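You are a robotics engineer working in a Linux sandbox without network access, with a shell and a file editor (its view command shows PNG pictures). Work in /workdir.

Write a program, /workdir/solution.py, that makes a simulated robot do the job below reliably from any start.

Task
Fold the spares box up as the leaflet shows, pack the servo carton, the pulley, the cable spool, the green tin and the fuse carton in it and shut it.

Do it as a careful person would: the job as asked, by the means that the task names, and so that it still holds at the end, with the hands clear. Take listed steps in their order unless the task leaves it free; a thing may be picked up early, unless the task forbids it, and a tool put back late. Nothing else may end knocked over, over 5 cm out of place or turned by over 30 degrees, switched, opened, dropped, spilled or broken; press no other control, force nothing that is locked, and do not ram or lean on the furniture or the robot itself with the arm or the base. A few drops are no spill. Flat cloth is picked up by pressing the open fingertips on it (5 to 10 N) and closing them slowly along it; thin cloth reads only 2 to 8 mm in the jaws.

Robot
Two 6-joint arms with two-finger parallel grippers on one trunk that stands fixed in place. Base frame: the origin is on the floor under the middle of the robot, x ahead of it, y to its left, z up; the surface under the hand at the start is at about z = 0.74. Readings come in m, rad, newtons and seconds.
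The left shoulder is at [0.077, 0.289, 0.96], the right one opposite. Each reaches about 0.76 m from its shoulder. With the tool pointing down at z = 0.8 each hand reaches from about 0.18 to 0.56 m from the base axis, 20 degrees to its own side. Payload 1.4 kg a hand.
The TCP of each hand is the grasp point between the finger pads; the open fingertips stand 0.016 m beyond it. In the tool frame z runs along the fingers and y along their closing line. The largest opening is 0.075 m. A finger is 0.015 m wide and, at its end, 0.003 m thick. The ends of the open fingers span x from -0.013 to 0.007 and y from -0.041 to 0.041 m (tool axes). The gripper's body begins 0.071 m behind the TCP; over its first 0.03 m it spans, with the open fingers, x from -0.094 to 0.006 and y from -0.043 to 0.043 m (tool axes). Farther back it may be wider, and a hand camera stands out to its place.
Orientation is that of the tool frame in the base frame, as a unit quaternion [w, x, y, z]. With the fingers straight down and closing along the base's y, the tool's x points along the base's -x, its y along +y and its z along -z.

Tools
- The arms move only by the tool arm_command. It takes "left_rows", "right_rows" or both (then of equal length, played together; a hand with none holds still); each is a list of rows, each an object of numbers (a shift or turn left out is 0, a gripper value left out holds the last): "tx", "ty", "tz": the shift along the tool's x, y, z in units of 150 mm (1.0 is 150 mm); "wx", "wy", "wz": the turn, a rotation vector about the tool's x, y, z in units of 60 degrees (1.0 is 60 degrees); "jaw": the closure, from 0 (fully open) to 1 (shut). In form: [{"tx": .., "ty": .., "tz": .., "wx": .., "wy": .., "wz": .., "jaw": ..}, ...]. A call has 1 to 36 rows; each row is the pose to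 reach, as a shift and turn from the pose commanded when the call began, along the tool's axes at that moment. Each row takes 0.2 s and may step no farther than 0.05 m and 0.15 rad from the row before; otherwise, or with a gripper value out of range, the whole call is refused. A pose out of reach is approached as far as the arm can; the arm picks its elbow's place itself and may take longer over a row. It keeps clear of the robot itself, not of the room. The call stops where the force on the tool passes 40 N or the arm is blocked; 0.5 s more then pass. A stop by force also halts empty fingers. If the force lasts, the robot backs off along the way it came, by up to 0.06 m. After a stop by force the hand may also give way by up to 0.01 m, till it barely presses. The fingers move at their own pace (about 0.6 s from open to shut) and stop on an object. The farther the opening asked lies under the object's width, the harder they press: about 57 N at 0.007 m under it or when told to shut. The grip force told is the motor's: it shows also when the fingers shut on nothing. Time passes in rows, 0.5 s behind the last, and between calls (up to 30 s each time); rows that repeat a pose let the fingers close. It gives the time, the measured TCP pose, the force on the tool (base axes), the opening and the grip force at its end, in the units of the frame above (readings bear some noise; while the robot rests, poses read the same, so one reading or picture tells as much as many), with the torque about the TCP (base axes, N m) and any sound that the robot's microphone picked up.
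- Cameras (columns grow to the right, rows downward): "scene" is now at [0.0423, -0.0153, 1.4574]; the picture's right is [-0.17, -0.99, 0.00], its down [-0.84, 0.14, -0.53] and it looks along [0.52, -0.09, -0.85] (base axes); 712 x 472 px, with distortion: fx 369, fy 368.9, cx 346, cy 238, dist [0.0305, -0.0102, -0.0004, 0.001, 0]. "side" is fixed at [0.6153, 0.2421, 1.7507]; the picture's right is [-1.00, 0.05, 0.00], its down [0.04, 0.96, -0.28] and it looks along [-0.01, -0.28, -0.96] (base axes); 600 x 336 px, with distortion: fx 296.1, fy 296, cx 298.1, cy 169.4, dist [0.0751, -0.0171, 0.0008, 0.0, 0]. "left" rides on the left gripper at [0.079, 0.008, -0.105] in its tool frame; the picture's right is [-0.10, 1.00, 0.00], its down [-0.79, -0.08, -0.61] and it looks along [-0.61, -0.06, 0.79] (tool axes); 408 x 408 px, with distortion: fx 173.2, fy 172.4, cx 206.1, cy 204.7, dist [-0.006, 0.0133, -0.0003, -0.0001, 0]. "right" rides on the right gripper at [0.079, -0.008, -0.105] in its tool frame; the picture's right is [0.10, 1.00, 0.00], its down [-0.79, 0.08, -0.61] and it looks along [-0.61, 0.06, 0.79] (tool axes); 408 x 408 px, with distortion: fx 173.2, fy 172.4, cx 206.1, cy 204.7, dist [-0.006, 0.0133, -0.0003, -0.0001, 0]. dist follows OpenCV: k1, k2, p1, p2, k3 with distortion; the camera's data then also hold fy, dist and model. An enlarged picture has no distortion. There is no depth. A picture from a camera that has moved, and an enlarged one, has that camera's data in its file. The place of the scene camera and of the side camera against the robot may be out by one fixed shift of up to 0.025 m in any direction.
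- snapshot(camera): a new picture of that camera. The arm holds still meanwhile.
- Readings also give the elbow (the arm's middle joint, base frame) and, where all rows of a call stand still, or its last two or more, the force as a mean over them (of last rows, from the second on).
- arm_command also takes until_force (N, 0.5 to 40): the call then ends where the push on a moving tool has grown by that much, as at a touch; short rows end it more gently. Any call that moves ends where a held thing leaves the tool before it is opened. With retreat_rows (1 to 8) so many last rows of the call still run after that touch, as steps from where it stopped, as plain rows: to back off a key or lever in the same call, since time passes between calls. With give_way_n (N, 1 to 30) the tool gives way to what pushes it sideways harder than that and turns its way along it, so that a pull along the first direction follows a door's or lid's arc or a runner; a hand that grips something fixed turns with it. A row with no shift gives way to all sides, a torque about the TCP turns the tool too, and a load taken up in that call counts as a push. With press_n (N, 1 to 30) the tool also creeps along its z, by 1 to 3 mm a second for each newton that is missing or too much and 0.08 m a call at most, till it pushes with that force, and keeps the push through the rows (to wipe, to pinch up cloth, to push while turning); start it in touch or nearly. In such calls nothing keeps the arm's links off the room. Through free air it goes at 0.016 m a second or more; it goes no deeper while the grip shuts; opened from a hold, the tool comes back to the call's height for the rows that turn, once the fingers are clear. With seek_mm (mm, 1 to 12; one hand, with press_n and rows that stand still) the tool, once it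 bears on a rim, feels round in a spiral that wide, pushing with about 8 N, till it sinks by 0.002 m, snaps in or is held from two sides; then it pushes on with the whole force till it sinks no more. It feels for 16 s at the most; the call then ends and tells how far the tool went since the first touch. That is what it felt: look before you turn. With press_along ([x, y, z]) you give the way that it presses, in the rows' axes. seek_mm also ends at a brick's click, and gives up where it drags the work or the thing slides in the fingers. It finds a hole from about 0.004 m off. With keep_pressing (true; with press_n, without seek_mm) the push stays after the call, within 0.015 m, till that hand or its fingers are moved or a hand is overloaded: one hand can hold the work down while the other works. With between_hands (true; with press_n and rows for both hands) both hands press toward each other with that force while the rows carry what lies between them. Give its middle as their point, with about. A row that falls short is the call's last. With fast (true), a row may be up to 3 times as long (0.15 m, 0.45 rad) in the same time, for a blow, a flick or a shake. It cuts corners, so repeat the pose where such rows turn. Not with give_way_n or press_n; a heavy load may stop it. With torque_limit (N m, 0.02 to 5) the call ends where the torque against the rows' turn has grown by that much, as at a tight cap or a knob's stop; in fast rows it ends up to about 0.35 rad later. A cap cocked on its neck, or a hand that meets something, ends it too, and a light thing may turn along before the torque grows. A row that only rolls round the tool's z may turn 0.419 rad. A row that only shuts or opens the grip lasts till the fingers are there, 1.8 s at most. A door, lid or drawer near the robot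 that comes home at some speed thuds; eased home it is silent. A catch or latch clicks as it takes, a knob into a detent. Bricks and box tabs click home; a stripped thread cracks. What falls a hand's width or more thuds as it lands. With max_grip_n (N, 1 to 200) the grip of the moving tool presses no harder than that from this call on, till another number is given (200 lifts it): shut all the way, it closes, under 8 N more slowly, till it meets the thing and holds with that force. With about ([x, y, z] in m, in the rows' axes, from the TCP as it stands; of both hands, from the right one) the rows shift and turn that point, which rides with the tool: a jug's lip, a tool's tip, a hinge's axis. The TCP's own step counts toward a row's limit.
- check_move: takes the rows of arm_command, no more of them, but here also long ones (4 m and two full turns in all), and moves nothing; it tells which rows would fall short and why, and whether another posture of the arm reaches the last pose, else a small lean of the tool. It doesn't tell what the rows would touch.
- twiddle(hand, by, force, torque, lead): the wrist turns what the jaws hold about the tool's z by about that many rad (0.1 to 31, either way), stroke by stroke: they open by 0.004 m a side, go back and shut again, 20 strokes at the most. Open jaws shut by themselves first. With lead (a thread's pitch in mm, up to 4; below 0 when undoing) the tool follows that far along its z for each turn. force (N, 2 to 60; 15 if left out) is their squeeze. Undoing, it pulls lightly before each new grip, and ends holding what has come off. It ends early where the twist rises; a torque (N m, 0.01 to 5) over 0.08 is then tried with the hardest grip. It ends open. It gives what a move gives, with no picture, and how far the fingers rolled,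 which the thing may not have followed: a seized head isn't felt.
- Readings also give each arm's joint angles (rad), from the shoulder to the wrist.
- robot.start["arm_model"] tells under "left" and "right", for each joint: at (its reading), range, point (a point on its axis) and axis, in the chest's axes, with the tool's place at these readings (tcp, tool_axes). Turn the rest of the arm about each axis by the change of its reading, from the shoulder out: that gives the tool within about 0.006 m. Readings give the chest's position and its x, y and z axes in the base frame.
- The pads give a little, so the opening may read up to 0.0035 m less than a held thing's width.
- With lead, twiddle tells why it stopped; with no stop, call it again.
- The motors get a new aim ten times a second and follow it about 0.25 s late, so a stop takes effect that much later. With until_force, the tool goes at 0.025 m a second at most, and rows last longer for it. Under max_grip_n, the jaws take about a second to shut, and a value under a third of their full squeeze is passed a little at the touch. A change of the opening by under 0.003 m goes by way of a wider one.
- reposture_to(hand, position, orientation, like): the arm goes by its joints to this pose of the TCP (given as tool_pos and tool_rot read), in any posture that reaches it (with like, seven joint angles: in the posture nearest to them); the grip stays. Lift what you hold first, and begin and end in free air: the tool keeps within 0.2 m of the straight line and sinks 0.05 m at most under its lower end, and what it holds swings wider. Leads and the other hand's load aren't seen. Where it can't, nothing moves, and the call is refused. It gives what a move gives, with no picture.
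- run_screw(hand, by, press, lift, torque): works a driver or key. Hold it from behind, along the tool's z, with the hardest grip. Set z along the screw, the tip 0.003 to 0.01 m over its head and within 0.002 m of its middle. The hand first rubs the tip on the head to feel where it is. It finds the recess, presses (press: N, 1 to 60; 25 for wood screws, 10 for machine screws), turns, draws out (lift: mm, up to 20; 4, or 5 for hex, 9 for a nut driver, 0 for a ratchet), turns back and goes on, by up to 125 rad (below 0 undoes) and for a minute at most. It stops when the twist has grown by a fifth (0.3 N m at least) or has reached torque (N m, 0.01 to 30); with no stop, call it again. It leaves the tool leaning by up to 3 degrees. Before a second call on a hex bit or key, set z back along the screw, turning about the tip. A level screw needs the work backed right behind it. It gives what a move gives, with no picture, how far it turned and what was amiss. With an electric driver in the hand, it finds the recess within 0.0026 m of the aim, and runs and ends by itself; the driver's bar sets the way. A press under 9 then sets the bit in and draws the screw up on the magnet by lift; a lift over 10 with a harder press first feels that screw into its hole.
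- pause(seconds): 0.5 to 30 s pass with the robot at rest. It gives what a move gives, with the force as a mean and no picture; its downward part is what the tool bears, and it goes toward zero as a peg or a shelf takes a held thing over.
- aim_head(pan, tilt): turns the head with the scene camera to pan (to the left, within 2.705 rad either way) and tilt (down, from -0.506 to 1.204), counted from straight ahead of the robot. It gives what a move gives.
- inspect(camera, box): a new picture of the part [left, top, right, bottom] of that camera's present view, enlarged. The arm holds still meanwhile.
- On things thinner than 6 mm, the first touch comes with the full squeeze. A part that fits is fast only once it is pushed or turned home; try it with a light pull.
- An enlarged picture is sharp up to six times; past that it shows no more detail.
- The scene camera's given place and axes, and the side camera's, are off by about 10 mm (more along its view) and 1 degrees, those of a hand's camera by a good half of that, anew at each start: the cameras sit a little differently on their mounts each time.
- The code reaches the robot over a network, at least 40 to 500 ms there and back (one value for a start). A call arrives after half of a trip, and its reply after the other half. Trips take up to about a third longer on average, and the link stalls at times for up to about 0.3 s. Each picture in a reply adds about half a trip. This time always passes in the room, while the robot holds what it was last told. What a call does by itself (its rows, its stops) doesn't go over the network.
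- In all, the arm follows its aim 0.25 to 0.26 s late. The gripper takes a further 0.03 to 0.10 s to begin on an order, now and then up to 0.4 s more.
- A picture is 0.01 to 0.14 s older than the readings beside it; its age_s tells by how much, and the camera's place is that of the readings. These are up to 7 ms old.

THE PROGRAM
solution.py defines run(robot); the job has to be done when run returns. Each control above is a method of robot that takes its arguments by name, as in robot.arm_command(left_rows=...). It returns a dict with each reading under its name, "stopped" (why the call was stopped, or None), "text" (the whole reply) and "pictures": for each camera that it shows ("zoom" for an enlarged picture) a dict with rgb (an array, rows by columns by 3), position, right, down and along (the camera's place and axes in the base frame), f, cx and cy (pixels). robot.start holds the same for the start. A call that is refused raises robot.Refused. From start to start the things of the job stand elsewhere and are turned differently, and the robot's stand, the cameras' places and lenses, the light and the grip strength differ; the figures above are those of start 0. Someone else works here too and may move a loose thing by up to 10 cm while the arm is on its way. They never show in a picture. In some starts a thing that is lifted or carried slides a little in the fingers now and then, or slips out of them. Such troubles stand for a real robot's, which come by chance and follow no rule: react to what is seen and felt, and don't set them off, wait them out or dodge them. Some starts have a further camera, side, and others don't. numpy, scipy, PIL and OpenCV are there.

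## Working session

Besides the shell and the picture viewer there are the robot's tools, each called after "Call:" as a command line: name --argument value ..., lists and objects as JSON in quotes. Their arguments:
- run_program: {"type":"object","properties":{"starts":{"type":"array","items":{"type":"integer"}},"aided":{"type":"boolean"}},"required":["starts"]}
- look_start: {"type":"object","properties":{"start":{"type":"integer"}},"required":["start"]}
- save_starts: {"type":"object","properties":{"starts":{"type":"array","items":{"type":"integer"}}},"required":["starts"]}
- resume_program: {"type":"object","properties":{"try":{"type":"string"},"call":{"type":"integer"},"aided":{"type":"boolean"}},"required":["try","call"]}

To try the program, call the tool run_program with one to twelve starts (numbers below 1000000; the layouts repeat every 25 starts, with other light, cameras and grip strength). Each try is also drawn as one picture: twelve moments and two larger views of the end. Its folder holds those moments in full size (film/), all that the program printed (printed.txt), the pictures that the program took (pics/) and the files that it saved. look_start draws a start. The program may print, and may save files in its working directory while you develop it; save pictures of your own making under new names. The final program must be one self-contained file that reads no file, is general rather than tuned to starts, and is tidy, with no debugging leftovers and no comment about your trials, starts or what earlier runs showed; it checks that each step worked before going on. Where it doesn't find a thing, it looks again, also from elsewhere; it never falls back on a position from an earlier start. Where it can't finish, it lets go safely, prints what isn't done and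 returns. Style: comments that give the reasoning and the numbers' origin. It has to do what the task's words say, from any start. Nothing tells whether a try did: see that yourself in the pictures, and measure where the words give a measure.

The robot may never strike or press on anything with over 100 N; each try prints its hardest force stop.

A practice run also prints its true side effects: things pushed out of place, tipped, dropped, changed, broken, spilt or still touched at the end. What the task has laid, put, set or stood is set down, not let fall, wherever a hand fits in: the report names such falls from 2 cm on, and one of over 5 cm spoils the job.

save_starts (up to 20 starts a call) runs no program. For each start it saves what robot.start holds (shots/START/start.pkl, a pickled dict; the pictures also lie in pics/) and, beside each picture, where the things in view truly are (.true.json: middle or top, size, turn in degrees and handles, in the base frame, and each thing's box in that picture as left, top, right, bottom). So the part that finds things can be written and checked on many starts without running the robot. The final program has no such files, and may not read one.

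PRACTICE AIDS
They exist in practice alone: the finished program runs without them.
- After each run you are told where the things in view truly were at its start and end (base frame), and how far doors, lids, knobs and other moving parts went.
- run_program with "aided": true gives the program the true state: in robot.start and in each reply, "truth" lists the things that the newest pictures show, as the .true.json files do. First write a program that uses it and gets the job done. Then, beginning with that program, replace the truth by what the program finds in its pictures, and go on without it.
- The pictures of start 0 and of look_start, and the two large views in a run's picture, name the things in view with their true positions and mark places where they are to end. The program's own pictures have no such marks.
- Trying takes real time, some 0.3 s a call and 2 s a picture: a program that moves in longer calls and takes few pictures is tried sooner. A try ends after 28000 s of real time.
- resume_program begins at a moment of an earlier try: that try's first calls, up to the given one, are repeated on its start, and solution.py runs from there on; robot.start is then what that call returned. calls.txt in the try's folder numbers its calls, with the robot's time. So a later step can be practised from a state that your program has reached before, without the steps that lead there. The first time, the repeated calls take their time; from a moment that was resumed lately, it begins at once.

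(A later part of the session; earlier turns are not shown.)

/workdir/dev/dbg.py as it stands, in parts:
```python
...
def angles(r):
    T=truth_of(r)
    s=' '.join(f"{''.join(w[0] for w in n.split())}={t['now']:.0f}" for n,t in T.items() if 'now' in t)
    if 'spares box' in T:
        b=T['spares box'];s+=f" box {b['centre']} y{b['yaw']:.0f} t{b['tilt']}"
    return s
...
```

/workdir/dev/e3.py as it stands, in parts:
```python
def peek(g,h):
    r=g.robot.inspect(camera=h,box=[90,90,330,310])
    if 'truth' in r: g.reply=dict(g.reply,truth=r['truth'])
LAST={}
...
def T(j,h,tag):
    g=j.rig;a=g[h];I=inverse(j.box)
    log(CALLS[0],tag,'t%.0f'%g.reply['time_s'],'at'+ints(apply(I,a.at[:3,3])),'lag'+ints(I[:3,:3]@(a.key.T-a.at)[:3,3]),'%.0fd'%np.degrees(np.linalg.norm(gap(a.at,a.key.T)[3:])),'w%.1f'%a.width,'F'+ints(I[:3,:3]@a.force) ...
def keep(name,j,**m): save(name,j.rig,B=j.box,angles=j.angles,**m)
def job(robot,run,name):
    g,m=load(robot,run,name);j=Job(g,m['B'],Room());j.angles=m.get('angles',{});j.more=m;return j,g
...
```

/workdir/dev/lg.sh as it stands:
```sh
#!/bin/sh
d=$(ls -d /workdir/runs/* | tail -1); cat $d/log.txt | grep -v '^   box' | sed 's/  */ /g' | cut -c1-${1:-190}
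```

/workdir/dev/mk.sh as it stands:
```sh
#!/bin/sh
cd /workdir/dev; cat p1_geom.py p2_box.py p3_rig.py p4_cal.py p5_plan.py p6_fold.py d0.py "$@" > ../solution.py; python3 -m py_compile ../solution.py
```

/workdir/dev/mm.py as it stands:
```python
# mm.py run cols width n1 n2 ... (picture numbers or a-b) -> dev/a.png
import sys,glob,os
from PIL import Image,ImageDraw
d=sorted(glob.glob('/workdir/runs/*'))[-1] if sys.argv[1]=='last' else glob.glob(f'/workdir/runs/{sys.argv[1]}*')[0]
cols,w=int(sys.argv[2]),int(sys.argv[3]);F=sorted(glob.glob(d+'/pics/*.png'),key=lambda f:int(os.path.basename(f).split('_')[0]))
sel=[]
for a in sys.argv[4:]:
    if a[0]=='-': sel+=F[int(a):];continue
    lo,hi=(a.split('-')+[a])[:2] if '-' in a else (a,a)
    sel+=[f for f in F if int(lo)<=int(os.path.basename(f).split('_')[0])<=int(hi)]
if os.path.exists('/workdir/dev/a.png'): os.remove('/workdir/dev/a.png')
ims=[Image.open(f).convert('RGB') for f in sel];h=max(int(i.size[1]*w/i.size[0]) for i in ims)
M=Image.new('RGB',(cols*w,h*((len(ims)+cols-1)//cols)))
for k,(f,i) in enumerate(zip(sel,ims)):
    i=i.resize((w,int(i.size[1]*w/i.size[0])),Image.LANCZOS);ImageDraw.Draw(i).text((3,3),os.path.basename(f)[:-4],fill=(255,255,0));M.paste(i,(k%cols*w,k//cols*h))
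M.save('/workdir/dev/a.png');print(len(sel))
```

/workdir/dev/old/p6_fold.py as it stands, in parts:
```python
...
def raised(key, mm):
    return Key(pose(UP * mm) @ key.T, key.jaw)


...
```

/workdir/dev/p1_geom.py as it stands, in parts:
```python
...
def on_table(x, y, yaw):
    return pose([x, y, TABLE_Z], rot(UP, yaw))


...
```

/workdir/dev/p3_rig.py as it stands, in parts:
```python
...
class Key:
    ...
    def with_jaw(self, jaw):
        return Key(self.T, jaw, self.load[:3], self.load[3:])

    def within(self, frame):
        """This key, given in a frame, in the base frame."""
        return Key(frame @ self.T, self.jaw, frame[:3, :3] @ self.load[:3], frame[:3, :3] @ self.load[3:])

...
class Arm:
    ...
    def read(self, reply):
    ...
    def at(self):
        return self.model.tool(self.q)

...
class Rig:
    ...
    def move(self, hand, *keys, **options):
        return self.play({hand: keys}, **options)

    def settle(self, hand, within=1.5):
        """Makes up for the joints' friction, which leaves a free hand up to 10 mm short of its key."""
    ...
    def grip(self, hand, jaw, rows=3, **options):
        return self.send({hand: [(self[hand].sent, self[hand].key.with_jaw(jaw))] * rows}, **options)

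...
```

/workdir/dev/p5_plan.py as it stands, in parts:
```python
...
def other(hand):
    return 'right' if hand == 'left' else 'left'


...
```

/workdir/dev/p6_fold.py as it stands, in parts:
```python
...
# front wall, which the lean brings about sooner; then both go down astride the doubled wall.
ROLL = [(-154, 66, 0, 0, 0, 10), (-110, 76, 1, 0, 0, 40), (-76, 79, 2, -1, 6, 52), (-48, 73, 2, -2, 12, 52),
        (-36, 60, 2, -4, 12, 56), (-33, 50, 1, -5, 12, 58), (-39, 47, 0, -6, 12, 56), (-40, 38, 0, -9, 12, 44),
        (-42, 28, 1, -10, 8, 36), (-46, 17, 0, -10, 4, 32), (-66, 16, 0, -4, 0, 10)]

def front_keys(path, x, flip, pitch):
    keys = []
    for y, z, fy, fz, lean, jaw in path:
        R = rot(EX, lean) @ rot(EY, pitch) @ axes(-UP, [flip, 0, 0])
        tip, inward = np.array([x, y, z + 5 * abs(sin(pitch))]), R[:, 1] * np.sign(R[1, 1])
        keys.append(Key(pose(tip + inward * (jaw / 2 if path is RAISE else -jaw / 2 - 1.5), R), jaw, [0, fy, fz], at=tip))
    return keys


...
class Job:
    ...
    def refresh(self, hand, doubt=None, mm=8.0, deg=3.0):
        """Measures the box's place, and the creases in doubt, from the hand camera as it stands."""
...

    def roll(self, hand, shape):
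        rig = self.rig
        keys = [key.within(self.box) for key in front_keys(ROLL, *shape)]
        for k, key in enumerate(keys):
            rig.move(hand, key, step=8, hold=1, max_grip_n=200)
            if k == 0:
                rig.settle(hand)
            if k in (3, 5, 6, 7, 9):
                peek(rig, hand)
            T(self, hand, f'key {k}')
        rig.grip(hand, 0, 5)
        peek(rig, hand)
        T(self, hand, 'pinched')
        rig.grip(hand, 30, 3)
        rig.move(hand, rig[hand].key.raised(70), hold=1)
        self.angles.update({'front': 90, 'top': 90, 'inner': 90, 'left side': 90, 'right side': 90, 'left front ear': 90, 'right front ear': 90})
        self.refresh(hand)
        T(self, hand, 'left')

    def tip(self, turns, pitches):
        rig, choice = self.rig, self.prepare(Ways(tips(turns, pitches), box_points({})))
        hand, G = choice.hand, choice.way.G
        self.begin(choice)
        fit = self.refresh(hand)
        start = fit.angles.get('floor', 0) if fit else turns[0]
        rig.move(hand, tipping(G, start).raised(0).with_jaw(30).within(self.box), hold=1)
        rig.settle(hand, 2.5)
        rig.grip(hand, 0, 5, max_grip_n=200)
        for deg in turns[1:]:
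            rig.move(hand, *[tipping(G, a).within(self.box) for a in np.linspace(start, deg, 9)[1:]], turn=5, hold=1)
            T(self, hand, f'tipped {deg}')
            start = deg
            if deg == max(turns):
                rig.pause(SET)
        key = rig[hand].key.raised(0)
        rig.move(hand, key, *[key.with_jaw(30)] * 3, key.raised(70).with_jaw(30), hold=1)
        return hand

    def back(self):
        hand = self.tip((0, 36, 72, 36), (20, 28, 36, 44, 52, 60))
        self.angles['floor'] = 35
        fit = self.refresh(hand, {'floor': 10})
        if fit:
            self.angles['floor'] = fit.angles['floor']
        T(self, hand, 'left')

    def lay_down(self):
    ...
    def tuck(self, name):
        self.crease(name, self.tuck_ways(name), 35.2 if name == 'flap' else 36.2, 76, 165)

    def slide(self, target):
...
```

```bash
cd /workdir/dev; python3 - <<'EOF'
s=open('/workdir/dev/p6_fold.py').read()
a=s.index("ROLL = [");b=s.index("def front_keys")
s=s[:a]+'''ROLL = [(-154, 66, 0, 0, 0, 10), (-110, 76, 1, 0, 0, 40), (-76, 79, 2, -1, 6, 52), (-48, 73, 1, -2, 12, 52),
        (-37, 60, 1, -4, 12, 56), (-35, 50, 0, -6, 12, 58), (-44, 44, -1, -8, 12, 56), (-45, 36, -1, -10, 12, 46),
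        (-44, 28, 0, -10, 8, 37), (-46, 16, 0, -10, 4, 32), (-66.6, 14, 0, -3, 0, 10)]


'''+s[b:]
a=s.index("    def roll(self");b=s.index("    def tip(self")
s=s[:a]+'''    def roll(self, hand, shape):
        rig, arm = self.rig, self.rig[hand]
        keys = [key.within(self.box) for key in front_keys(ROLL, *shape)]
        for k, key in enumerate(keys[:8]):
            rig.move(hand, key, step=8, hold=1, max_grip_n=200)
            if k == 0:
                rig.settle(hand)
            if k in (5, 7):
                peek(rig, hand)
            T(self, hand, f'key {k}')
        for _ in range(4):
            rig.move(hand, *keys[8:10], step=6, hold=1)
            short = arm.at[2, 3] - keys[9].T[2, 3]
            peek(rig, hand)
            T(self, hand, 'down')
            rig.move(hand, keys[10] if short < 8 else keys[10].raised(short), step=4, hold=2)
            T(self, hand, 'closed')
            if short < 8:
                break
            rig.move(hand, keys[8].raised(short - 12), step=6)
        rig.grip(hand, 0, 8)
        peek(rig, hand)
        T(self, hand, 'pinched')
        rig.grip(hand, 30, 3)
        T(self, hand, 'opened')
        rig.move(hand, rig[hand].key.raised(70), hold=1)
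        self.angles.update({'front': 90, 'top': 90, 'inner': 90, 'left side': 88, 'right side': 88, 'left front ear': 90, 'right front ear': 90})
        self.refresh(hand)
        T(self, hand, 'left')

'''+s[b:]
open('/workdir/dev/p6_fold.py','w').write(s)
EOF
cat > e2.py <<'EOF'
@guarded
def run(robot):
    j,g=job(robot,38,'roll');hand,shape=j.more['choice']
    j.refresh(hand,{'front':12,'top':12});T(j,hand,'resumed')
    j.roll(hand,shape)
    h=other(hand);k=g[h].key;g.move(h,k.raised(0),*[k.raised(0).with_jaw(30)]*3,k.raised(75).with_jaw(30))
    keep('front',j)
    if LAST.get('inner wall',0)<75: return
    j.slide(on_table(380,40,-130))
    j.back()
    keep('back',j)
    j.slide(on_table(270,-90,-135))
    keep('slid',j)
    for n in ('left wing','right wing','flap'): j.tuck(n)
    keep('tucks',j)
    j.lay_down()
    keep('laid',j)
EOF
./mk.sh e3.py e2.py
```

```text
(no output)
```

Call:
resume_program --try "038_start16" --call 275 --aided true

```text
start 16: the program ran to its end; ended at 719 s after 20 calls; force stops 0; side effects: none; picture: runs/039_start16/film.png
truly, at the start (base frame, m): spares box middle [0.343, 0.111, 0.741], turned -84.0 degrees; servo carton middle [0.406, 0.399, 0.757], turned 139.0 degrees; spares box inside top [0.345, 0.112, 0.743], turned -84.0 degrees; pulley middle [0.334, 0.469, 0.756], turned 139.0 degrees; cable spool middle [0.473, 0.474, 0.756], turned 139.0 degrees; green tin middle [0.412, 0.559, 0.756], turned 139.0 degrees; fuse carton middle [0.526, 0.551, 0.755], turned 139.0 degrees; spares box right front ear middle [0.257, -0.033, 0.741], turned to -0.0 degrees (shut 90.0, open 0.0); spares box front wall middle [0.244, 0.1, 0.741], turned to -0.0 degrees (shut 90.0, open 0.0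); spares box wall top middle [0.219, 0.098, 0.741], turned to -0.0 degrees (shut 90.0, open 0.0); spares box inner wall middle [0.193, 0.095, 0.741], turned to -0.0 degrees (shut 90.0, open 0.0); spares box right side middle [0.358, -0.022, 0.741], turned to 0.0 degrees (shut 90.0, open 0.0); spares tray middle [0.432, 0.503, 0.746], turned 139.0 degrees; spares box left side middle [0.328, 0.245, 0.741], turned to 0.0 degrees (shut 90.0, open 0.0); spares box right back ear middle [0.456, -0.011, 0.741], turned to 0.0 degrees (shut 90.0, open 0.0); spares box back wall middle [0.442, 0.122, 0.741], turned to -0.0 degrees (shut 90.0, open 0.0)
truly, at the end (base frame, m): spares box middle [0.434, 0.009, 0.741], turned -91.0 degrees; servo carton middle [0.406, 0.399, 0.757], turned 139.0 degrees; spares box inside top [0.435, 0.009, 0.743], turned -91.0 degrees; pulley middle [0.334, 0.469, 0.756], turned 139.0 degrees; cable spool middle [0.473, 0.474, 0.756], turned 139.0 degrees; green tin middle [0.412, 0.559, 0.756], turned 139.0 degrees; fuse carton middle [0.526, 0.551, 0.755], turned 139.0 degrees; spares box left front ear middle [0.351, 0.102, 0.77], turned to 67.5 degrees (shut 90.0, open 0.0); spares box right back ear middle [0.512, -0.085, 0.769], turned to 75.5 degrees (shut 90.0, open 0.0); spares box right side middle [0.432, -0.108, 0.764], turned to 78.1 degrees (shut 90.0, open 0.0); spares box back wall middle [0.533, 0.007, 0.741], turned to 0.0 degrees (shut 90.0, open 0.0); spares box left side middle [0.436, 0.126, 0.763], turned to 74.3 degrees (shut 90.0, open 0.0); spares box front wall middle [0.335, 0.01, 0.742], turned to 0.1 degrees (shut 90.0, open 0.0); spares box wall top middle [0.309, 0.011, 0.742], turned to 4.6 degrees (shut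 90.0, open 0.0); spares box inner wall middle [0.283, 0.011, 0.743], turned to -1.4 degrees (shut 90.0, open 0.0); spares box right front ear middle [0.354, -0.079, 0.769], turned to 79.6 degrees (shut 90.0, open 0.0)
truly, parts that move: spares box right front ear turns from 90 (shut) to 0 (open) degrees: -0 at the start, -4.7 to 139.8 on the way, 79.6 at the end; spares box front wall turns from 90 (shut) to 0 (open) degrees: -0 at the start, -0.1 to 0.3 on the way, 0.1 at the end; spares box wall top turns from 90 (shut) to 0 (open) degrees: -0 at the start, -0 to 4.8 on the way, 4.6 at the end; spares box inner wall turns from 90 (shut) to 0 (open) degrees: -0 at the start, -2.6 to -0 on the way, -1.4 at the end; spares box right side turns from 90 (shut) to 0 (open) degrees: 0 at the start, 0 to 136.7 on the way, 78.1 at the end; spares box left side turns from 90 (shut) to 0 (open) degrees: 0 at the start, 0 to 136.9 on the way, 74.3 at the end; spares box right back ear turns from 90 (shut) to 0 (open) degrees: 0 at the start, -4.7 to 141.5 on the way, 75.5 at the end; spares box back wall turns from 90 (shut) to 0 (open) degrees: -0 at the start, -0.1 to 0.3 on the way, 0 at the end
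```

```bash
cd /workdir/dev; ./lg.sh 150 | grep -v ' fit'; python3 mm.py last 4 330 -8
```

```text
276 resumed t693 at(-65 -153 95) lag(2 -0 3) 1d w9.3 F(1 -0 0) rbe=76 rs=78 lfe=80 rfe=80 wt=4 lbe=78 box (435 11 741 -92 0) 
277 key 0 t695 at(-65 -160 68) lag(0 -0 -0) 0d w10.6 F(0 0 1) 
278 key 1 t697 at(-64 -126 78) lag(-1 -5 0) 1d w40.1 F(0 -0 -0) 
279 key 2 t698 at(-65 -95 80) lag(-0 -9 -2) 2d w52.4 F(0 -0 1) ls=75 
280 key 3 t700 at(-69 -79 65) lag(4 4 4) 1d w52.4 F(-0 -1 0) 
281 key 4 t702 at(-75 -77 45) lag(10 11 11) 3d w56.2 F(-0 0 0) 
283 key 5 t703 at(-82 -91 27) lag(17 27 19) 6d w58.4 F(0 1 -0) 
284 key 6 t705 at(-90 -111 15) lag(25 38 24) 9d w56.2 F(1 -0 1) lfe=56 
286 key 7 t706 at(-92 -114 8) lag(27 45 25) 11d w46.1 F(-0 -1 3) lfe=37 wt=2 
288 down t708 at(-93 -113 7) lag(28 49 9) 12d w32.0 F(-1 -5 14) lfe=29 wt=4 
289 closed t710 at(-70 -86 10) lag(5 13 6) 2d w9.3 F(-1 -1 0) lfe=71 
291 pinched t712 at(-65 -76 11) lag(0 3 4) 1d w2.1 F(1 -0 0) lfe=88 box (433 12 741 -91 0) 
292 opened t714 at(-69 -82 9) lag(4 9 7) 2d w30.0 F(0 0 0) lfe=69 
294 left t716 at(-67 -76 82) lag(2 3 4) 1d w30.0 F(0 1 -0) 
saved front after call 295
7
```

```bash
cd /workdir; ls dev; wc -l dev/p*.py dev/e3.py dev/e2.py dev/d0.py
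```

```text
a.png
b.png
cal1.py
cal2.py
cal3.py
cal4.pkl
cal4.py
cal5.py
d0.py
dbg.py
e1.py
e2.py
e3.py
exp1.py
exp2.py
geo.py
kin.py
lg.sh
lib.py
lib_old.py
m0.png
m18.png
m9.png
mk.sh
mm.py
mont.py
o1
o2
old
p1_geom.py
p2_box.py
p3_rig.py
p4_cal.py
p5_plan.py
p6_fold.py
rect.png
rect.py
s3.py
s5.py
sim2.py
sim4.py
summ.py
t1.py
t10.py
t2.py
t3.py
t4.py
t5.py
t6.py
t7.py
t8.py
t9.py
t_ik.py
top.py
vis0.py
  224 dev/p1_geom.py
  260 dev/p2_box.py
  185 dev/p3_rig.py
  145 dev/p4_cal.py
  190 dev/p5_plan.py
  464 dev/p6_fold.py
   48 dev/e3.py
   17 dev/e2.py
   51 dev/d0.py
 1584 total
```

```bash
cd /workdir/dev; cat p6_fold.py
```

```text
# ---------------------------------------------------------------- ways to fold
# A crease keeps half of a brief bend, and 0.6 of it once it has been held for SET seconds.
SET, KEPT = 12.0, 0.585
SIDES = ('left side', 'right side')
COMPASS = [np.array([cos(a), sin(a), 0.0]) for a in range(0, 360, 45)]


def leant(direction, deg):
    """The turn that leans an upright hand this far towards a level direction."""
    return rot(cross(UP, direction), deg)


def leans(*degrees):
    return [(0, EX)] + [(deg, direction) for deg in degrees for direction in COMPASS]


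class Straddle:
    """Hand poses for folding a flap that lies on the table, with one hand.

    The inner fingertip pins the card 'inset' mm inside the crease and the outer pad holds the
    flap's edge. Tilting the hand about the inner tip lifts the edge; nothing has to get under it.
    """

    def __init__(self, name, along, flip, pitch, inset, box=np.eye(4), press=20.0):
        self.name, self.along, self.flip, self.pitch, self.inset, self.press = name, along, flip, pitch, inset, press
        _, point, away, _ = PANELS[name]
        out = np.array([*away, 0.0])
        self.frame = box @ pose(np.array([*point, 0.0]) + along * np.abs(cross(UP, out)), np.column_stack([out, cross(UP, out), UP]))

    def moved(self, inset, box):
        return Straddle(self.name, self.along, self.flip, self.pitch, inset, box, self.press)

    def closed(self, tilt):
        """The flap lies flat against the outer pad, at 90 degrees more than the tilt."""
        return self.key(tilt, self.inset * cos(tilt) + 1.5, self.inset * cos(tilt) - 2)

    def over(self, angle, press=None):
        """The outer tip, halfway up the flap's back, presses it over to this angle."""
        r = self.inset / 2
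        x, z = self.inset + r * cos(angle) + 1.5 * sin(angle), r * sin(angle) - 1.5 * cos(angle) - 1.5
        return self.key(math.degrees(math.atan2(z, x)), math.hypot(x, z), math.hypot(x, z) - 1.5, press)

    def key(self, tilt, opening, jaw=None, press=None, above=0.0):
        """The inner tip stays put when the fingers stand 'opening' apart; jaw is what is asked of them."""
        F = self.frame
        pin = apply(F, [-self.inset, 0, CARD + 5 * abs(sin(self.pitch)) + 3 * sin(max(tilt, 0)) + above])
        R = F[:3, :3] @ rot(-EY, tilt) @ rot(EX, self.pitch) @ axes(-UP, [0, self.flip, 0])
        middle = pin + F[:3, :3] @ [cos(tilt), 0, sin(tilt)] * opening / 2
        return Key(pose(middle, R), opening if jaw is None else jaw, -(self.press if press is None else press) * UP, at=pin)


def straddles(name, alongs, inset, tilt, length=None):
    for (k, along), flip, pitch in itertools.product(enumerate(alongs), (1, -1), (0, -10, 10, -20, 20)):
        s = Straddle(name, along, flip, pitch, inset)
        keys = [s.key(0, 75, above=70), s.key(-3, 75), s.key(30, 60), s.key(tilt, 20)]
        yield Way(keys + ([s.moved(length, np.eye(4)).over(120)] if length else []), 0.4 * abs(pitch) + k, straddle=s)


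def wall_grips(names, pitches, ys=(0, -30, 30)):
    for name, flip, pitch, y in itertools.product(names, (1, -1), pitches, ys):
        yield pose([PANELS[name][1][0], y, 20], rot(EX, pitch) @ axes(-UP, [0, flip, 0])), pitch, y


def holds(spots, sides, ys):
    """Ways to hold the box down: shut fingers on one of these spots, or a grip on one of these sides."""
    for (k, spot), (deg, direction) in itertools.product(enumerate(spots), leans(18, 32, 44)):
        for roll in (0, 50, -50) if deg else range(0, 360, 45):
            R = leant(direction, deg) @ axes(-UP, rot(UP, roll) @ direction)
            key = Key(pose([*spot, CARD + 5 * sin(deg)], R), 0, -18 * UP)
            yield Way([key.raised(80), key], 0.06 * deg + 0.3 * k)
    for G, pitch, y in wall_grips(sides, (0, -15, 15, -30, 30, -42, 42), ys):
        key = Key(G, 30, -14 * UP)
        yield Way([key.raised(70), key], 1 + 0.04 * abs(pitch))


EAR_BEND = 142.0


def ear_keys(name, rest, lean, rolls, steps):
    """Shut fingers push an ear round its crease; the side wall rests at 'rest' degrees.

    A push near the crease would tip the side inwards till the ear jams on the card below, so it
    lands 17 mm from the ear's end. Also returns how far the fingers overhang the ear on the whole.
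    """
    side, (_, y), (_, away), outline = PANELS[name]
    across = PANELS[side][2][0]
    spot = [across * (HALF_W + 23), away * (max(abs(p[1]) for p in outline) - 17), CARD / 2]
    keys, overhang = [], []
    for part in np.linspace(0, 1, steps + 1):
        angle, roll = -20 + part * (EAR_BEND + 20), rolls[0] + part * (rolls[1] - rolls[0])
        R = lean @ axes(-UP, [across * sin(roll), -away * cos(roll), 0])
        # The push stands the side upright as it goes.
        E = panel_poses({side: np.interp(angle, [0, 60], [rest, max(rest, 87)]), name: angle})[name]
        push, nose = unit(E[:3, 2] * [1, 1, 0]), NOSE @ R.T
        low = nose[nose[:, 2] <= 16]
        lead = (low @ push).max()
        touch = np.average(low, axis=0, weights=np.exp(low @ push - lead)) * [1, 1, 0]
        touch += push * (lead - touch @ push)
        overhang.append((lead - (nose[:8] @ push).max()) / 16)
        keys.append(Key(pose(apply(E, spot) - touch - push * CARD / 2, R), 0, push * max(angle, 0) / EAR_BEND))
    return keys, max(overhang[0] / 2.5, overhang[1] / 1.6, *overhang[2:])


def ear_pushes(name, rest):
    wall = box_points({PANELS[name][0]: 88}, [n for n in PANELS if n != PANELS[name][0]])
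    for (deg, direction), first, turn in itertools.product(leans(14, 28), range(-140, 121, 20), (0, 45, 90)):
        lean, rolls = leant(direction, deg), (first, first + turn)
        keys, overhang = ear_keys(name, rest, lean, rolls, 4)
        if overhang < 0.38 and wall.query(np.concatenate([apply(key.T, NOSE) for key in keys]))[0].min() > 6:
            yield Way([keys[0].raised(60), *keys, keys[3].raised(60)], 0.1 * deg + 0.02 * turn + 15 * overhang, lean=lean, rolls=rolls)


# The front wall, its top and the inner wall are three creases in a row, and whichever bears the
# largest moment takes all the bend. These paths come from a static model of that. A row gives a
# fingertip's y and z, the force (y, z) needed there, the hand's outward lean and its opening.
# RAISE is for the outer pad, which drags the edge upwards so that the front wall's crease goes first.
RAISE = [(-179, 5, 0, 0, 0, 66), (-168, 6, 1, 1, 0, 66), (-158, 20, 2, 3, 0, 60), (-143, 38, 2.5, 3, 0, 50),
         (-123, 55, 3, 3, 0, 40), (-99, 67, 3, 2, 0, 34), (-72, 70, 3, 0, 0, 30)]
# ROLL is for the inner tip. It keeps pushing inwards till the outer finger is low enough to catch the
# front wall, which the lean brings about sooner; then both go down astride the doubled wall.
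ROLL = [(-154, 66, 0, 0, 0, 10), (-110, 76, 1, 0, 0, 40), (-76, 79, 2, -1, 6, 52), (-48, 73, 1, -2, 12, 52),
        (-37, 60, 1, -4, 12, 56), (-35, 50, 0, -6, 12, 58), (-44, 44, -1, -8, 12, 56), (-45, 36, -1, -10, 12, 46),
        (-44, 28, 0, -10, 8, 37), (-46, 16, 0, -10, 4, 32), (-66.6, 14, 0, -3, 0, 10)]


def front_keys(path, x, flip, pitch):
    keys = []
    for y, z, fy, fz, lean, jaw in path:
        R = rot(EX, lean) @ rot(EY, pitch) @ axes(-UP, [flip, 0, 0])
        tip, inward = np.array([x, y, z + 5 * abs(sin(pitch))]), R[:, 1] * np.sign(R[1, 1])
        keys.append(Key(pose(tip + inward * (jaw / 2 if path is RAISE else -jaw / 2 - 1.5), R), jaw, [0, fy, fz], at=tip))
    return keys


def front_ways():
    for x, flip, pitch in itertools.product((0, -35, 35, -65, 65), (1, -1), (0, -10, 10, -20, 20)):
        up, over = front_keys(RAISE, x, flip, pitch), front_keys(ROLL, x, flip, pitch)
        yield Way([up[0].raised(60), up[0], up[-1], over[0].raised(30), over[0], over[5], over[-1], over[-1].raised(70)],
                  0.03 * abs(x) + 0.3 * abs(pitch), shape=(x, flip, pitch))


def tipping(G, deg):
    """The key for a grip G on a side wall when the floor is tipped so far; the table takes the back crease's moment."""
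    return Key(tipped(deg) @ G, 0, -UP * deg / 18, at=np.array([G[0, 3], 121.7, 0]))


def tips(turns, pitches):
    """Ways to grip a side wall with the floor at the first of these angles, and to take it through the rest."""
    for G, pitch, y in wall_grips(SIDES, pitches):
        keys = [tipping(G, deg).with_jaw(30) for deg in turns]
        yield Way([keys[0].raised(70), *keys, keys[-1].raised(70)], 0.05 * abs(pitch - max(turns) / 2) + 0.03 * abs(y), G=G)


# ---------------------------------------------------------------- the job

class Job:
    def __init__(self, rig, box, room):
        self.rig, self.box, self.room = rig, box, room
        self.angles = {}

    def walls(self, *without):
        return box_points(self.angles, without)

    def go(self, hand, key, load=0.0):
        walls, back = self.walls(), inverse(self.box)
        travel(self.rig, self.room, hand, key, lambda points: walls.query(apply(back, points))[0], load)

    def park(self, *hands):
        for hand in hands or SIDE:
            if np.abs(gap(self.rig[hand].key.T, parked(hand))[:3]).max() > 10:
                self.go(hand, Key(parked(hand)))

    def refresh(self, hand, doubt=None, mm=8.0, deg=3.0):
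        """Measures the box's place, and the creases in doubt, from the hand camera as it stands."""
        arm = self.rig[hand]
        camera = arm.camera
        guess = inverse(self.box) @ camera
        slide = jacobian(lambda v: gap(guess, pose([*v[:2], 0], rot(UP, v[2])) @ guess), np.zeros(3), [0.01] * 3)[1]
        cov = slide @ np.diag([mm ** 2, mm ** 2, deg ** 2]) @ slide.T + spread(1.0, 0.4)
        doubt = {**{k: 6.0 for k, a in self.angles.items() if a}, **(doubt or {})}
        fit = fit_box(self.rig.picture(hand), guess, cov, self.angles, doubt, widest=14)
        log('   fit', hand, fit.count, round(fit.share, 2), *[f"{''.join(w[0] for w in k.split())}{fit.angles[k]:.0f}({fit.doubt[k]:.0f})" for k in doubt if fit.doubt[k] < 0.8 * doubt[k]])
        if fit.count < 120 or fit.share < 0.6:
            return None
        seen = camera @ inverse(fit.camera)
        # Keep the spot under the fingers exact when the pose is laid flat on the table.
        spot = apply(inverse(seen), [*arm.at[:2, 3], TABLE_Z])
        turn = rot(UP, yaw_of(seen))
        self.box = on_table(*(arm.at[:3, 3] - turn @ spot)[:2], yaw_of(seen))
        log('   box', self.box[:2, 3], round(yaw_of(self.box), 1))
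        return fit

    def prepare(self, ways, holds=None):
        choice = choose(self.rig, self.room, self.box, ways, holds)
        if choice is None:
            raise Failed('no way')
        log('choice', choice.hand, round(choice.score, 1), choice.way.cost, choice.hold and choice.hold.cost)
        return choice

    def begin(self, choice):
        """Brings the hand over its work, with the other one parked or holding the box."""
        hand, helper = choice.hand, other(choice.hand)
        if choice.hold is None:
            self.park(helper)
        else:
            self.park(hand)
            self.go(helper, choice.hold.keys[0].within(self.box))
            key = choice.hold.keys[1].within(self.box)
            if key.jaw:
                self.rig.move(helper, key.raised(0))
                self.rig.grip(helper, 0, 5, max_grip_n=200)
                self.rig.move(helper, key.with_jaw(0), hold=1)
            else:
                self.rig.move(helper, key.raised(8), key.raised(0), key, step=14, hold=1)
        self.go(hand, choice.way.keys[0].within(self.box))

    def let_go(self, choice):
        helper = other(choice.hand)
        key = self.rig[helper].key
        jaw = choice.hold.keys[1].jaw
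        self.rig.move(helper, key.raised(0), *[key.raised(0).with_jaw(jaw)] * 3, key.raised(75).with_jaw(jaw))

    def stroke(self, hand, s, length, rest, tilts):
        """Lifts a flap from its rest by tilting the hand. Returns the hand's tilt, or None if it was stopped."""
        rig, arm = self.rig, self.rig[hand]

        press = s.press

        def span(tilt):
            rise = min(length, s.inset * sin(max(tilt, 0)) + length * sin(rest))
            return s.inset * cos(tilt) + max(1.5, math.sqrt(length ** 2 - rise ** 2))

        # The jaws take up their slack under a light press, since tips that slide under load trip the
        # force stop. The squeeze acts against the pinning tip's friction, about half of the press.
        reach = span(0)
        if (rig.move(hand, s.key(-3, 75, press=0, above=8), s.key(-3, 75, press=0), *[s.key(-3, 75, press=6)] * 2,
                     *[s.key(-3, reach, reach - 2, press=6)] * 4, s.key(-3, reach, reach - 2, press=press / 1.5),
                     *[s.key(-3, reach, reach - 2, press=press)] * 2, *[s.key(-3, reach, reach - 9, press=press)] * 2,
                     step=14, max_grip_n=press * (0.55 if rest < 6 else 0.44))):
            T(self, hand, 'stopped')
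            return None
        short = min(0.0, arm.width + 1.5 - span(0))
        stopped = rig.move(hand, *[s.key(t, span(t), span(t) + short - 9) for t in tilts])
        T(self, hand, f'stroke {span(tilts[-1]):.0f}')
        return None if stopped else tilts[-1]

    def press_over(self, hand, s, bend):
        """Presses a standing flap over, with the inner tip far enough in for the flap's edge to pass."""
        rig = self.rig
        angles = np.linspace(90, bend, 6)
        if not rig.move(hand, s.key(0, 75, press=0, above=8), s.key(0, 75, press=0), *[s.key(0, 75, press=10)] * 2,
                        *[s.over(a, min(s.press, a / 7)) for a in angles], step=3, turn=4, hold=1, max_grip_n=16):
            rig.pause(SET)
        T(self, hand, f'over {bend:.0f}')
        rig.move(hand, s.over(120, 10), s.over(90, 8), s.key(10, 75, press=4), step=6)

    def crease(self, name, ways, length, least, bend=None):
        """Folds a flap that lies on the table till it rests at 'least' degrees or more.

        With a bend, it is stood up and then pressed over that far, which has to be done at least once.
        """
        rig, choice = self.rig, self.prepare(ways)
        hand, s = choice.hand, choice.way.straddle
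        log(name, s.along, s.flip, s.pitch)
        self.begin(choice)
        pressed = bend is None
        for _ in range(10):
            creases = {name: 15, 'inner': 10} if name == 'top' else {name: 15}
            fit = self.refresh(hand, creases)
            self.angles.update({k: max(0.0, fit.angles[k]) for k in creases})
            rest = self.angles[name] + 0.87 * self.angles['inner'] if name == 'top' else self.angles[name]
            log('  rest', round(rest), changes(rig.reply))
            if pressed and rest >= least:
                return
            if bend and rest > 50:
                s = s.moved(min(length, 71 - length * cos(rest)), self.box)
                rig.move(hand, s.key(0, 75, press=0, above=55), s.key(0, 75, press=0, above=20))
                self.press_over(hand, s, bend)
                self.angles[name], pressed = bend * KEPT, True
            else:
                s = s.moved(min(68.5 - length * cos(rest), 75 - length), self.box)
                rig.move(hand, s.key(-3, 75, press=0, above=20))
                # While the flap is flat, only the pad's last 3 mm bear on it, so that stroke is short. The
                # wall top shares its bend with the inner wall, and needs a long one to keep any of it.
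                tilts = (0, 3, 6, 10, 14, 18) if rest < 6 else (2, 8, 13, 19, 25, 30)
                tilt = self.stroke(hand, s, length, rest, tilts if bend else (*tilts, tilts[-1] / 2 + 18, 37)) or 0
                if not tilt:
                    s.press = max(15.0, s.press - 3)
                self.angles[name] = min(rest + 15, 45) if bend else self.angles[name] + 8
                # Under about 25 degrees of rest, closing the jaws only drags the box along.
                if bend and tilt and rest > 22 and not rig.move(hand, s.closed(30), s.closed(34), step=3, hold=2):
                    self.angles[name] = 60
                if tilt and (self.angles[name] == 60 or not bend):
                    rig.pause(SET / 2)
                    T(self, hand, 'held')
                rig.move(hand, s.key(tilt, 75, press=8), s.key(tilt / 3, 75, press=0, above=3))
            rig.move(hand, s.key(0, 75, press=0, above=70), hold=1)
        raise Failed(f'the {name} would not fold')

    def side(self, name):
        self.crease(name, Ways(straddles(name, (0,), 24, 34, 45), self.walls(name)), 45, 77.5, 145)

    def ear_ways(self, name):
        side = PANELS[name][0]
        across, away = PANELS[side][2][0], PANELS[name][2][1]
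        spots = [(-across * x, -away * y) for x, y in ((40, 30), (0, 30), (70, -10), (-40, 40))]
        spots += [(x, y) for x in (-60, 60) for y in (-120, 110, 200)]
        return (Ways(ear_pushes(name, self.angles[side]), self.walls(name)),
                Ways(holds(spots, [s for s in SIDES if s != side], (0, -35, 35)), self.walls()))

    def roll_ways(self):
        spots = [(x, y) for y in (35, 15, 50) for x in (0, -40, 40, -75, 75)]
        return (Ways(front_ways(), self.walls('top', 'inner', 'left front ear', 'right front ear')),
                Ways(holds(spots, SIDES, (35, 10)), self.walls()))

    def ear(self, name):
        rig, side = self.rig, PANELS[name][0]
        choice = self.prepare(*self.ear_ways(name))
        hand = choice.hand
        log(name, choice.way.rolls)
        self.begin(choice)
        self.refresh(hand)
        keys = [key.within(self.box) for key in ear_keys(name, self.angles[side], choice.way.lean, choice.way.rolls, 10)[0]]
        rig.move(hand, *keys, hold=1)
        T(self, hand, 'bent')
        if rig[hand].lag > 18:
            raise Failed('jam')
        rig.settle(hand, 2.5)
        rig.pause(SET)
        T(self, hand, 'held')
        rig.move(hand, keys[9].raised(0), keys[8].raised(0), keys[8].raised(60), hold=1)
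        self.angles[name] = 80
        self.refresh(hand, {name: 15})
        T(self, hand, 'left')
        self.let_go(choice)

    def front(self):
        rig = self.rig
        self.crease('top', Ways(straddles('top', (0, -25, 25, -92, 92), 19, 37), self.walls()), 50.4, 22)
        keep('pre', self)
        self.front2()

    def front2(self):
        rig = self.rig
        choice = self.prepare(*self.roll_ways())
        hand = choice.hand
        log('roll', choice.way.shape)
        self.begin(choice)
        self.refresh(hand)
        self.lift(hand, choice.way.shape)
        keep('roll', self, choice=(hand, choice.way.shape))
        self.roll(hand, choice.way.shape)
        self.let_go(choice)

    def lift(self, hand, shape):
        rig = self.rig
        keys = [key.within(self.box) for key in front_keys(RAISE, *shape)]
        for k, key in enumerate(keys):
            rig.move(hand, key, step=8, hold=1, max_grip_n=200)
            if k == 0:
                rig.settle(hand)
            T(self, hand, f'lift {k}')
        rig.pause(SET / 2)
        start = front_keys(ROLL, *shape)[0].within(self.box)
        rig.move(hand, *[key.raised(0).with_jaw(30) for key in keys[-2:3:-1]], keys[4].raised(50).with_jaw(30), start.raised(30), hold=1)
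        self.angles.update({'front': 38, 'top': 30})
        fit = self.refresh(hand, {'front': 12, 'top': 12})
        T(self, hand, 'lifted')

    def roll(self, hand, shape):
        rig, arm = self.rig, self.rig[hand]
        keys = [key.within(self.box) for key in front_keys(ROLL, *shape)]
        for k, key in enumerate(keys[:8]):
            rig.move(hand, key, step=8, hold=1, max_grip_n=200)
            if k == 0:
                rig.settle(hand)
            if k in (5, 7):
                peek(rig, hand)
            T(self, hand, f'key {k}')
        for _ in range(4):
            rig.move(hand, *keys[8:10], step=6, hold=1)
            short = arm.at[2, 3] - keys[9].T[2, 3]
            peek(rig, hand)
            T(self, hand, 'down')
            rig.move(hand, keys[10] if short < 8 else keys[10].raised(short), step=4, hold=2)
            T(self, hand, 'closed')
            if short < 8:
                break
            rig.move(hand, keys[8].raised(short - 12), step=6)
        rig.grip(hand, 0, 8)
        peek(rig, hand)
        T(self, hand, 'pinched')
        rig.grip(hand, 30, 3)
        T(self, hand, 'opened')
        rig.move(hand, rig[hand].key.raised(70), hold=1)
        self.angles.update({'front': 90, 'top': 90, 'inner': 90, 'left side': 88, 'right side': 88, 'left front ear': 90, 'right front ear': 90})
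        self.refresh(hand)
        T(self, hand, 'left')

    def tip(self, turns, pitches):
        rig, choice = self.rig, self.prepare(Ways(tips(turns, pitches), box_points({})))
        hand, G = choice.hand, choice.way.G
        self.begin(choice)
        fit = self.refresh(hand)
        start = fit.angles.get('floor', 0) if fit else turns[0]
        rig.move(hand, tipping(G, start).raised(0).with_jaw(30).within(self.box), hold=1)
        rig.settle(hand, 2.5)
        rig.grip(hand, 0, 5, max_grip_n=200)
        for deg in turns[1:]:
            rig.move(hand, *[tipping(G, a).within(self.box) for a in np.linspace(start, deg, 9)[1:]], turn=5, hold=1)
            T(self, hand, f'tipped {deg}')
            start = deg
            if deg == max(turns):
                rig.pause(SET)
        key = rig[hand].key.raised(0)
        rig.move(hand, key, *[key.with_jaw(30)] * 3, key.raised(70).with_jaw(30), hold=1)
        return hand

    def back(self):
        hand = self.tip((0, 36, 72, 36), (20, 28, 36, 44, 52, 60))
        self.angles['floor'] = 35
        fit = self.refresh(hand, {'floor': 10})
        if fit:
            self.angles['floor'] = fit.angles['floor']
        T(self, hand, 'left')

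    def lay_down(self):
        rest = self.angles['floor']
        hand = self.tip((rest, 0), (0, 15, 30, 45))
        self.angles.update({'floor': 0, 'back': rest})
        fit = self.refresh(hand, {'back': 10, 'lid': 6})
        if fit:
            self.angles.update({k: fit.angles[k] for k in ('back', 'lid')})
        T(self, hand, 'left')

    def tuck_ways(self, name):
        return Ways(straddles(name, (0, -40, 40) if name == 'flap' else (205, 220, 190), 32, 34, 37), self.walls(name))

    def tuck(self, name):
        self.crease(name, self.tuck_ways(name), 35.2 if name == 'flap' else 36.2, 76, 165)

    def slide(self, target):
        rig = self.rig
        names = [name for name in SIDES if self.angles.get(name, 0) > 55]
        moves = [inverse(self.box) @ blend(self.box, target, s) for s in (0, 0.5, 1)]
        tip = self.angles.get('floor', 0)
        ways = []
        for G, pitch, y in wall_grips(names, tip + np.array([0, -15, 15, -30, 30])):
            G = tipped(tip) @ G
            ways.append(Way([Key(G, 30).raised(70), *[Key(M @ G, 30) for M in moves], Key(moves[-1] @ G, 30).raised(70)],
                            0.2 * abs(pitch - tip) + 0.03 * abs(y), G=G))
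        choice = self.prepare(Ways(ways, box_points({})))
        hand, G = choice.hand, choice.way.G
        self.begin(choice)
        self.refresh(hand)
        rig.move(hand, Key(self.box @ G, 30))
        rig.grip(hand, 0, 5, max_grip_n=40)
        rig.move(hand, Key(target @ G, 0), step=10, turn=3, hold=1)
        self.box = target
        rig.grip(hand, 30, 3)
        rig.move(hand, Key(target @ G).raised(70), hold=1)
        self.refresh(hand)
        T(self, hand, 'slid')
```

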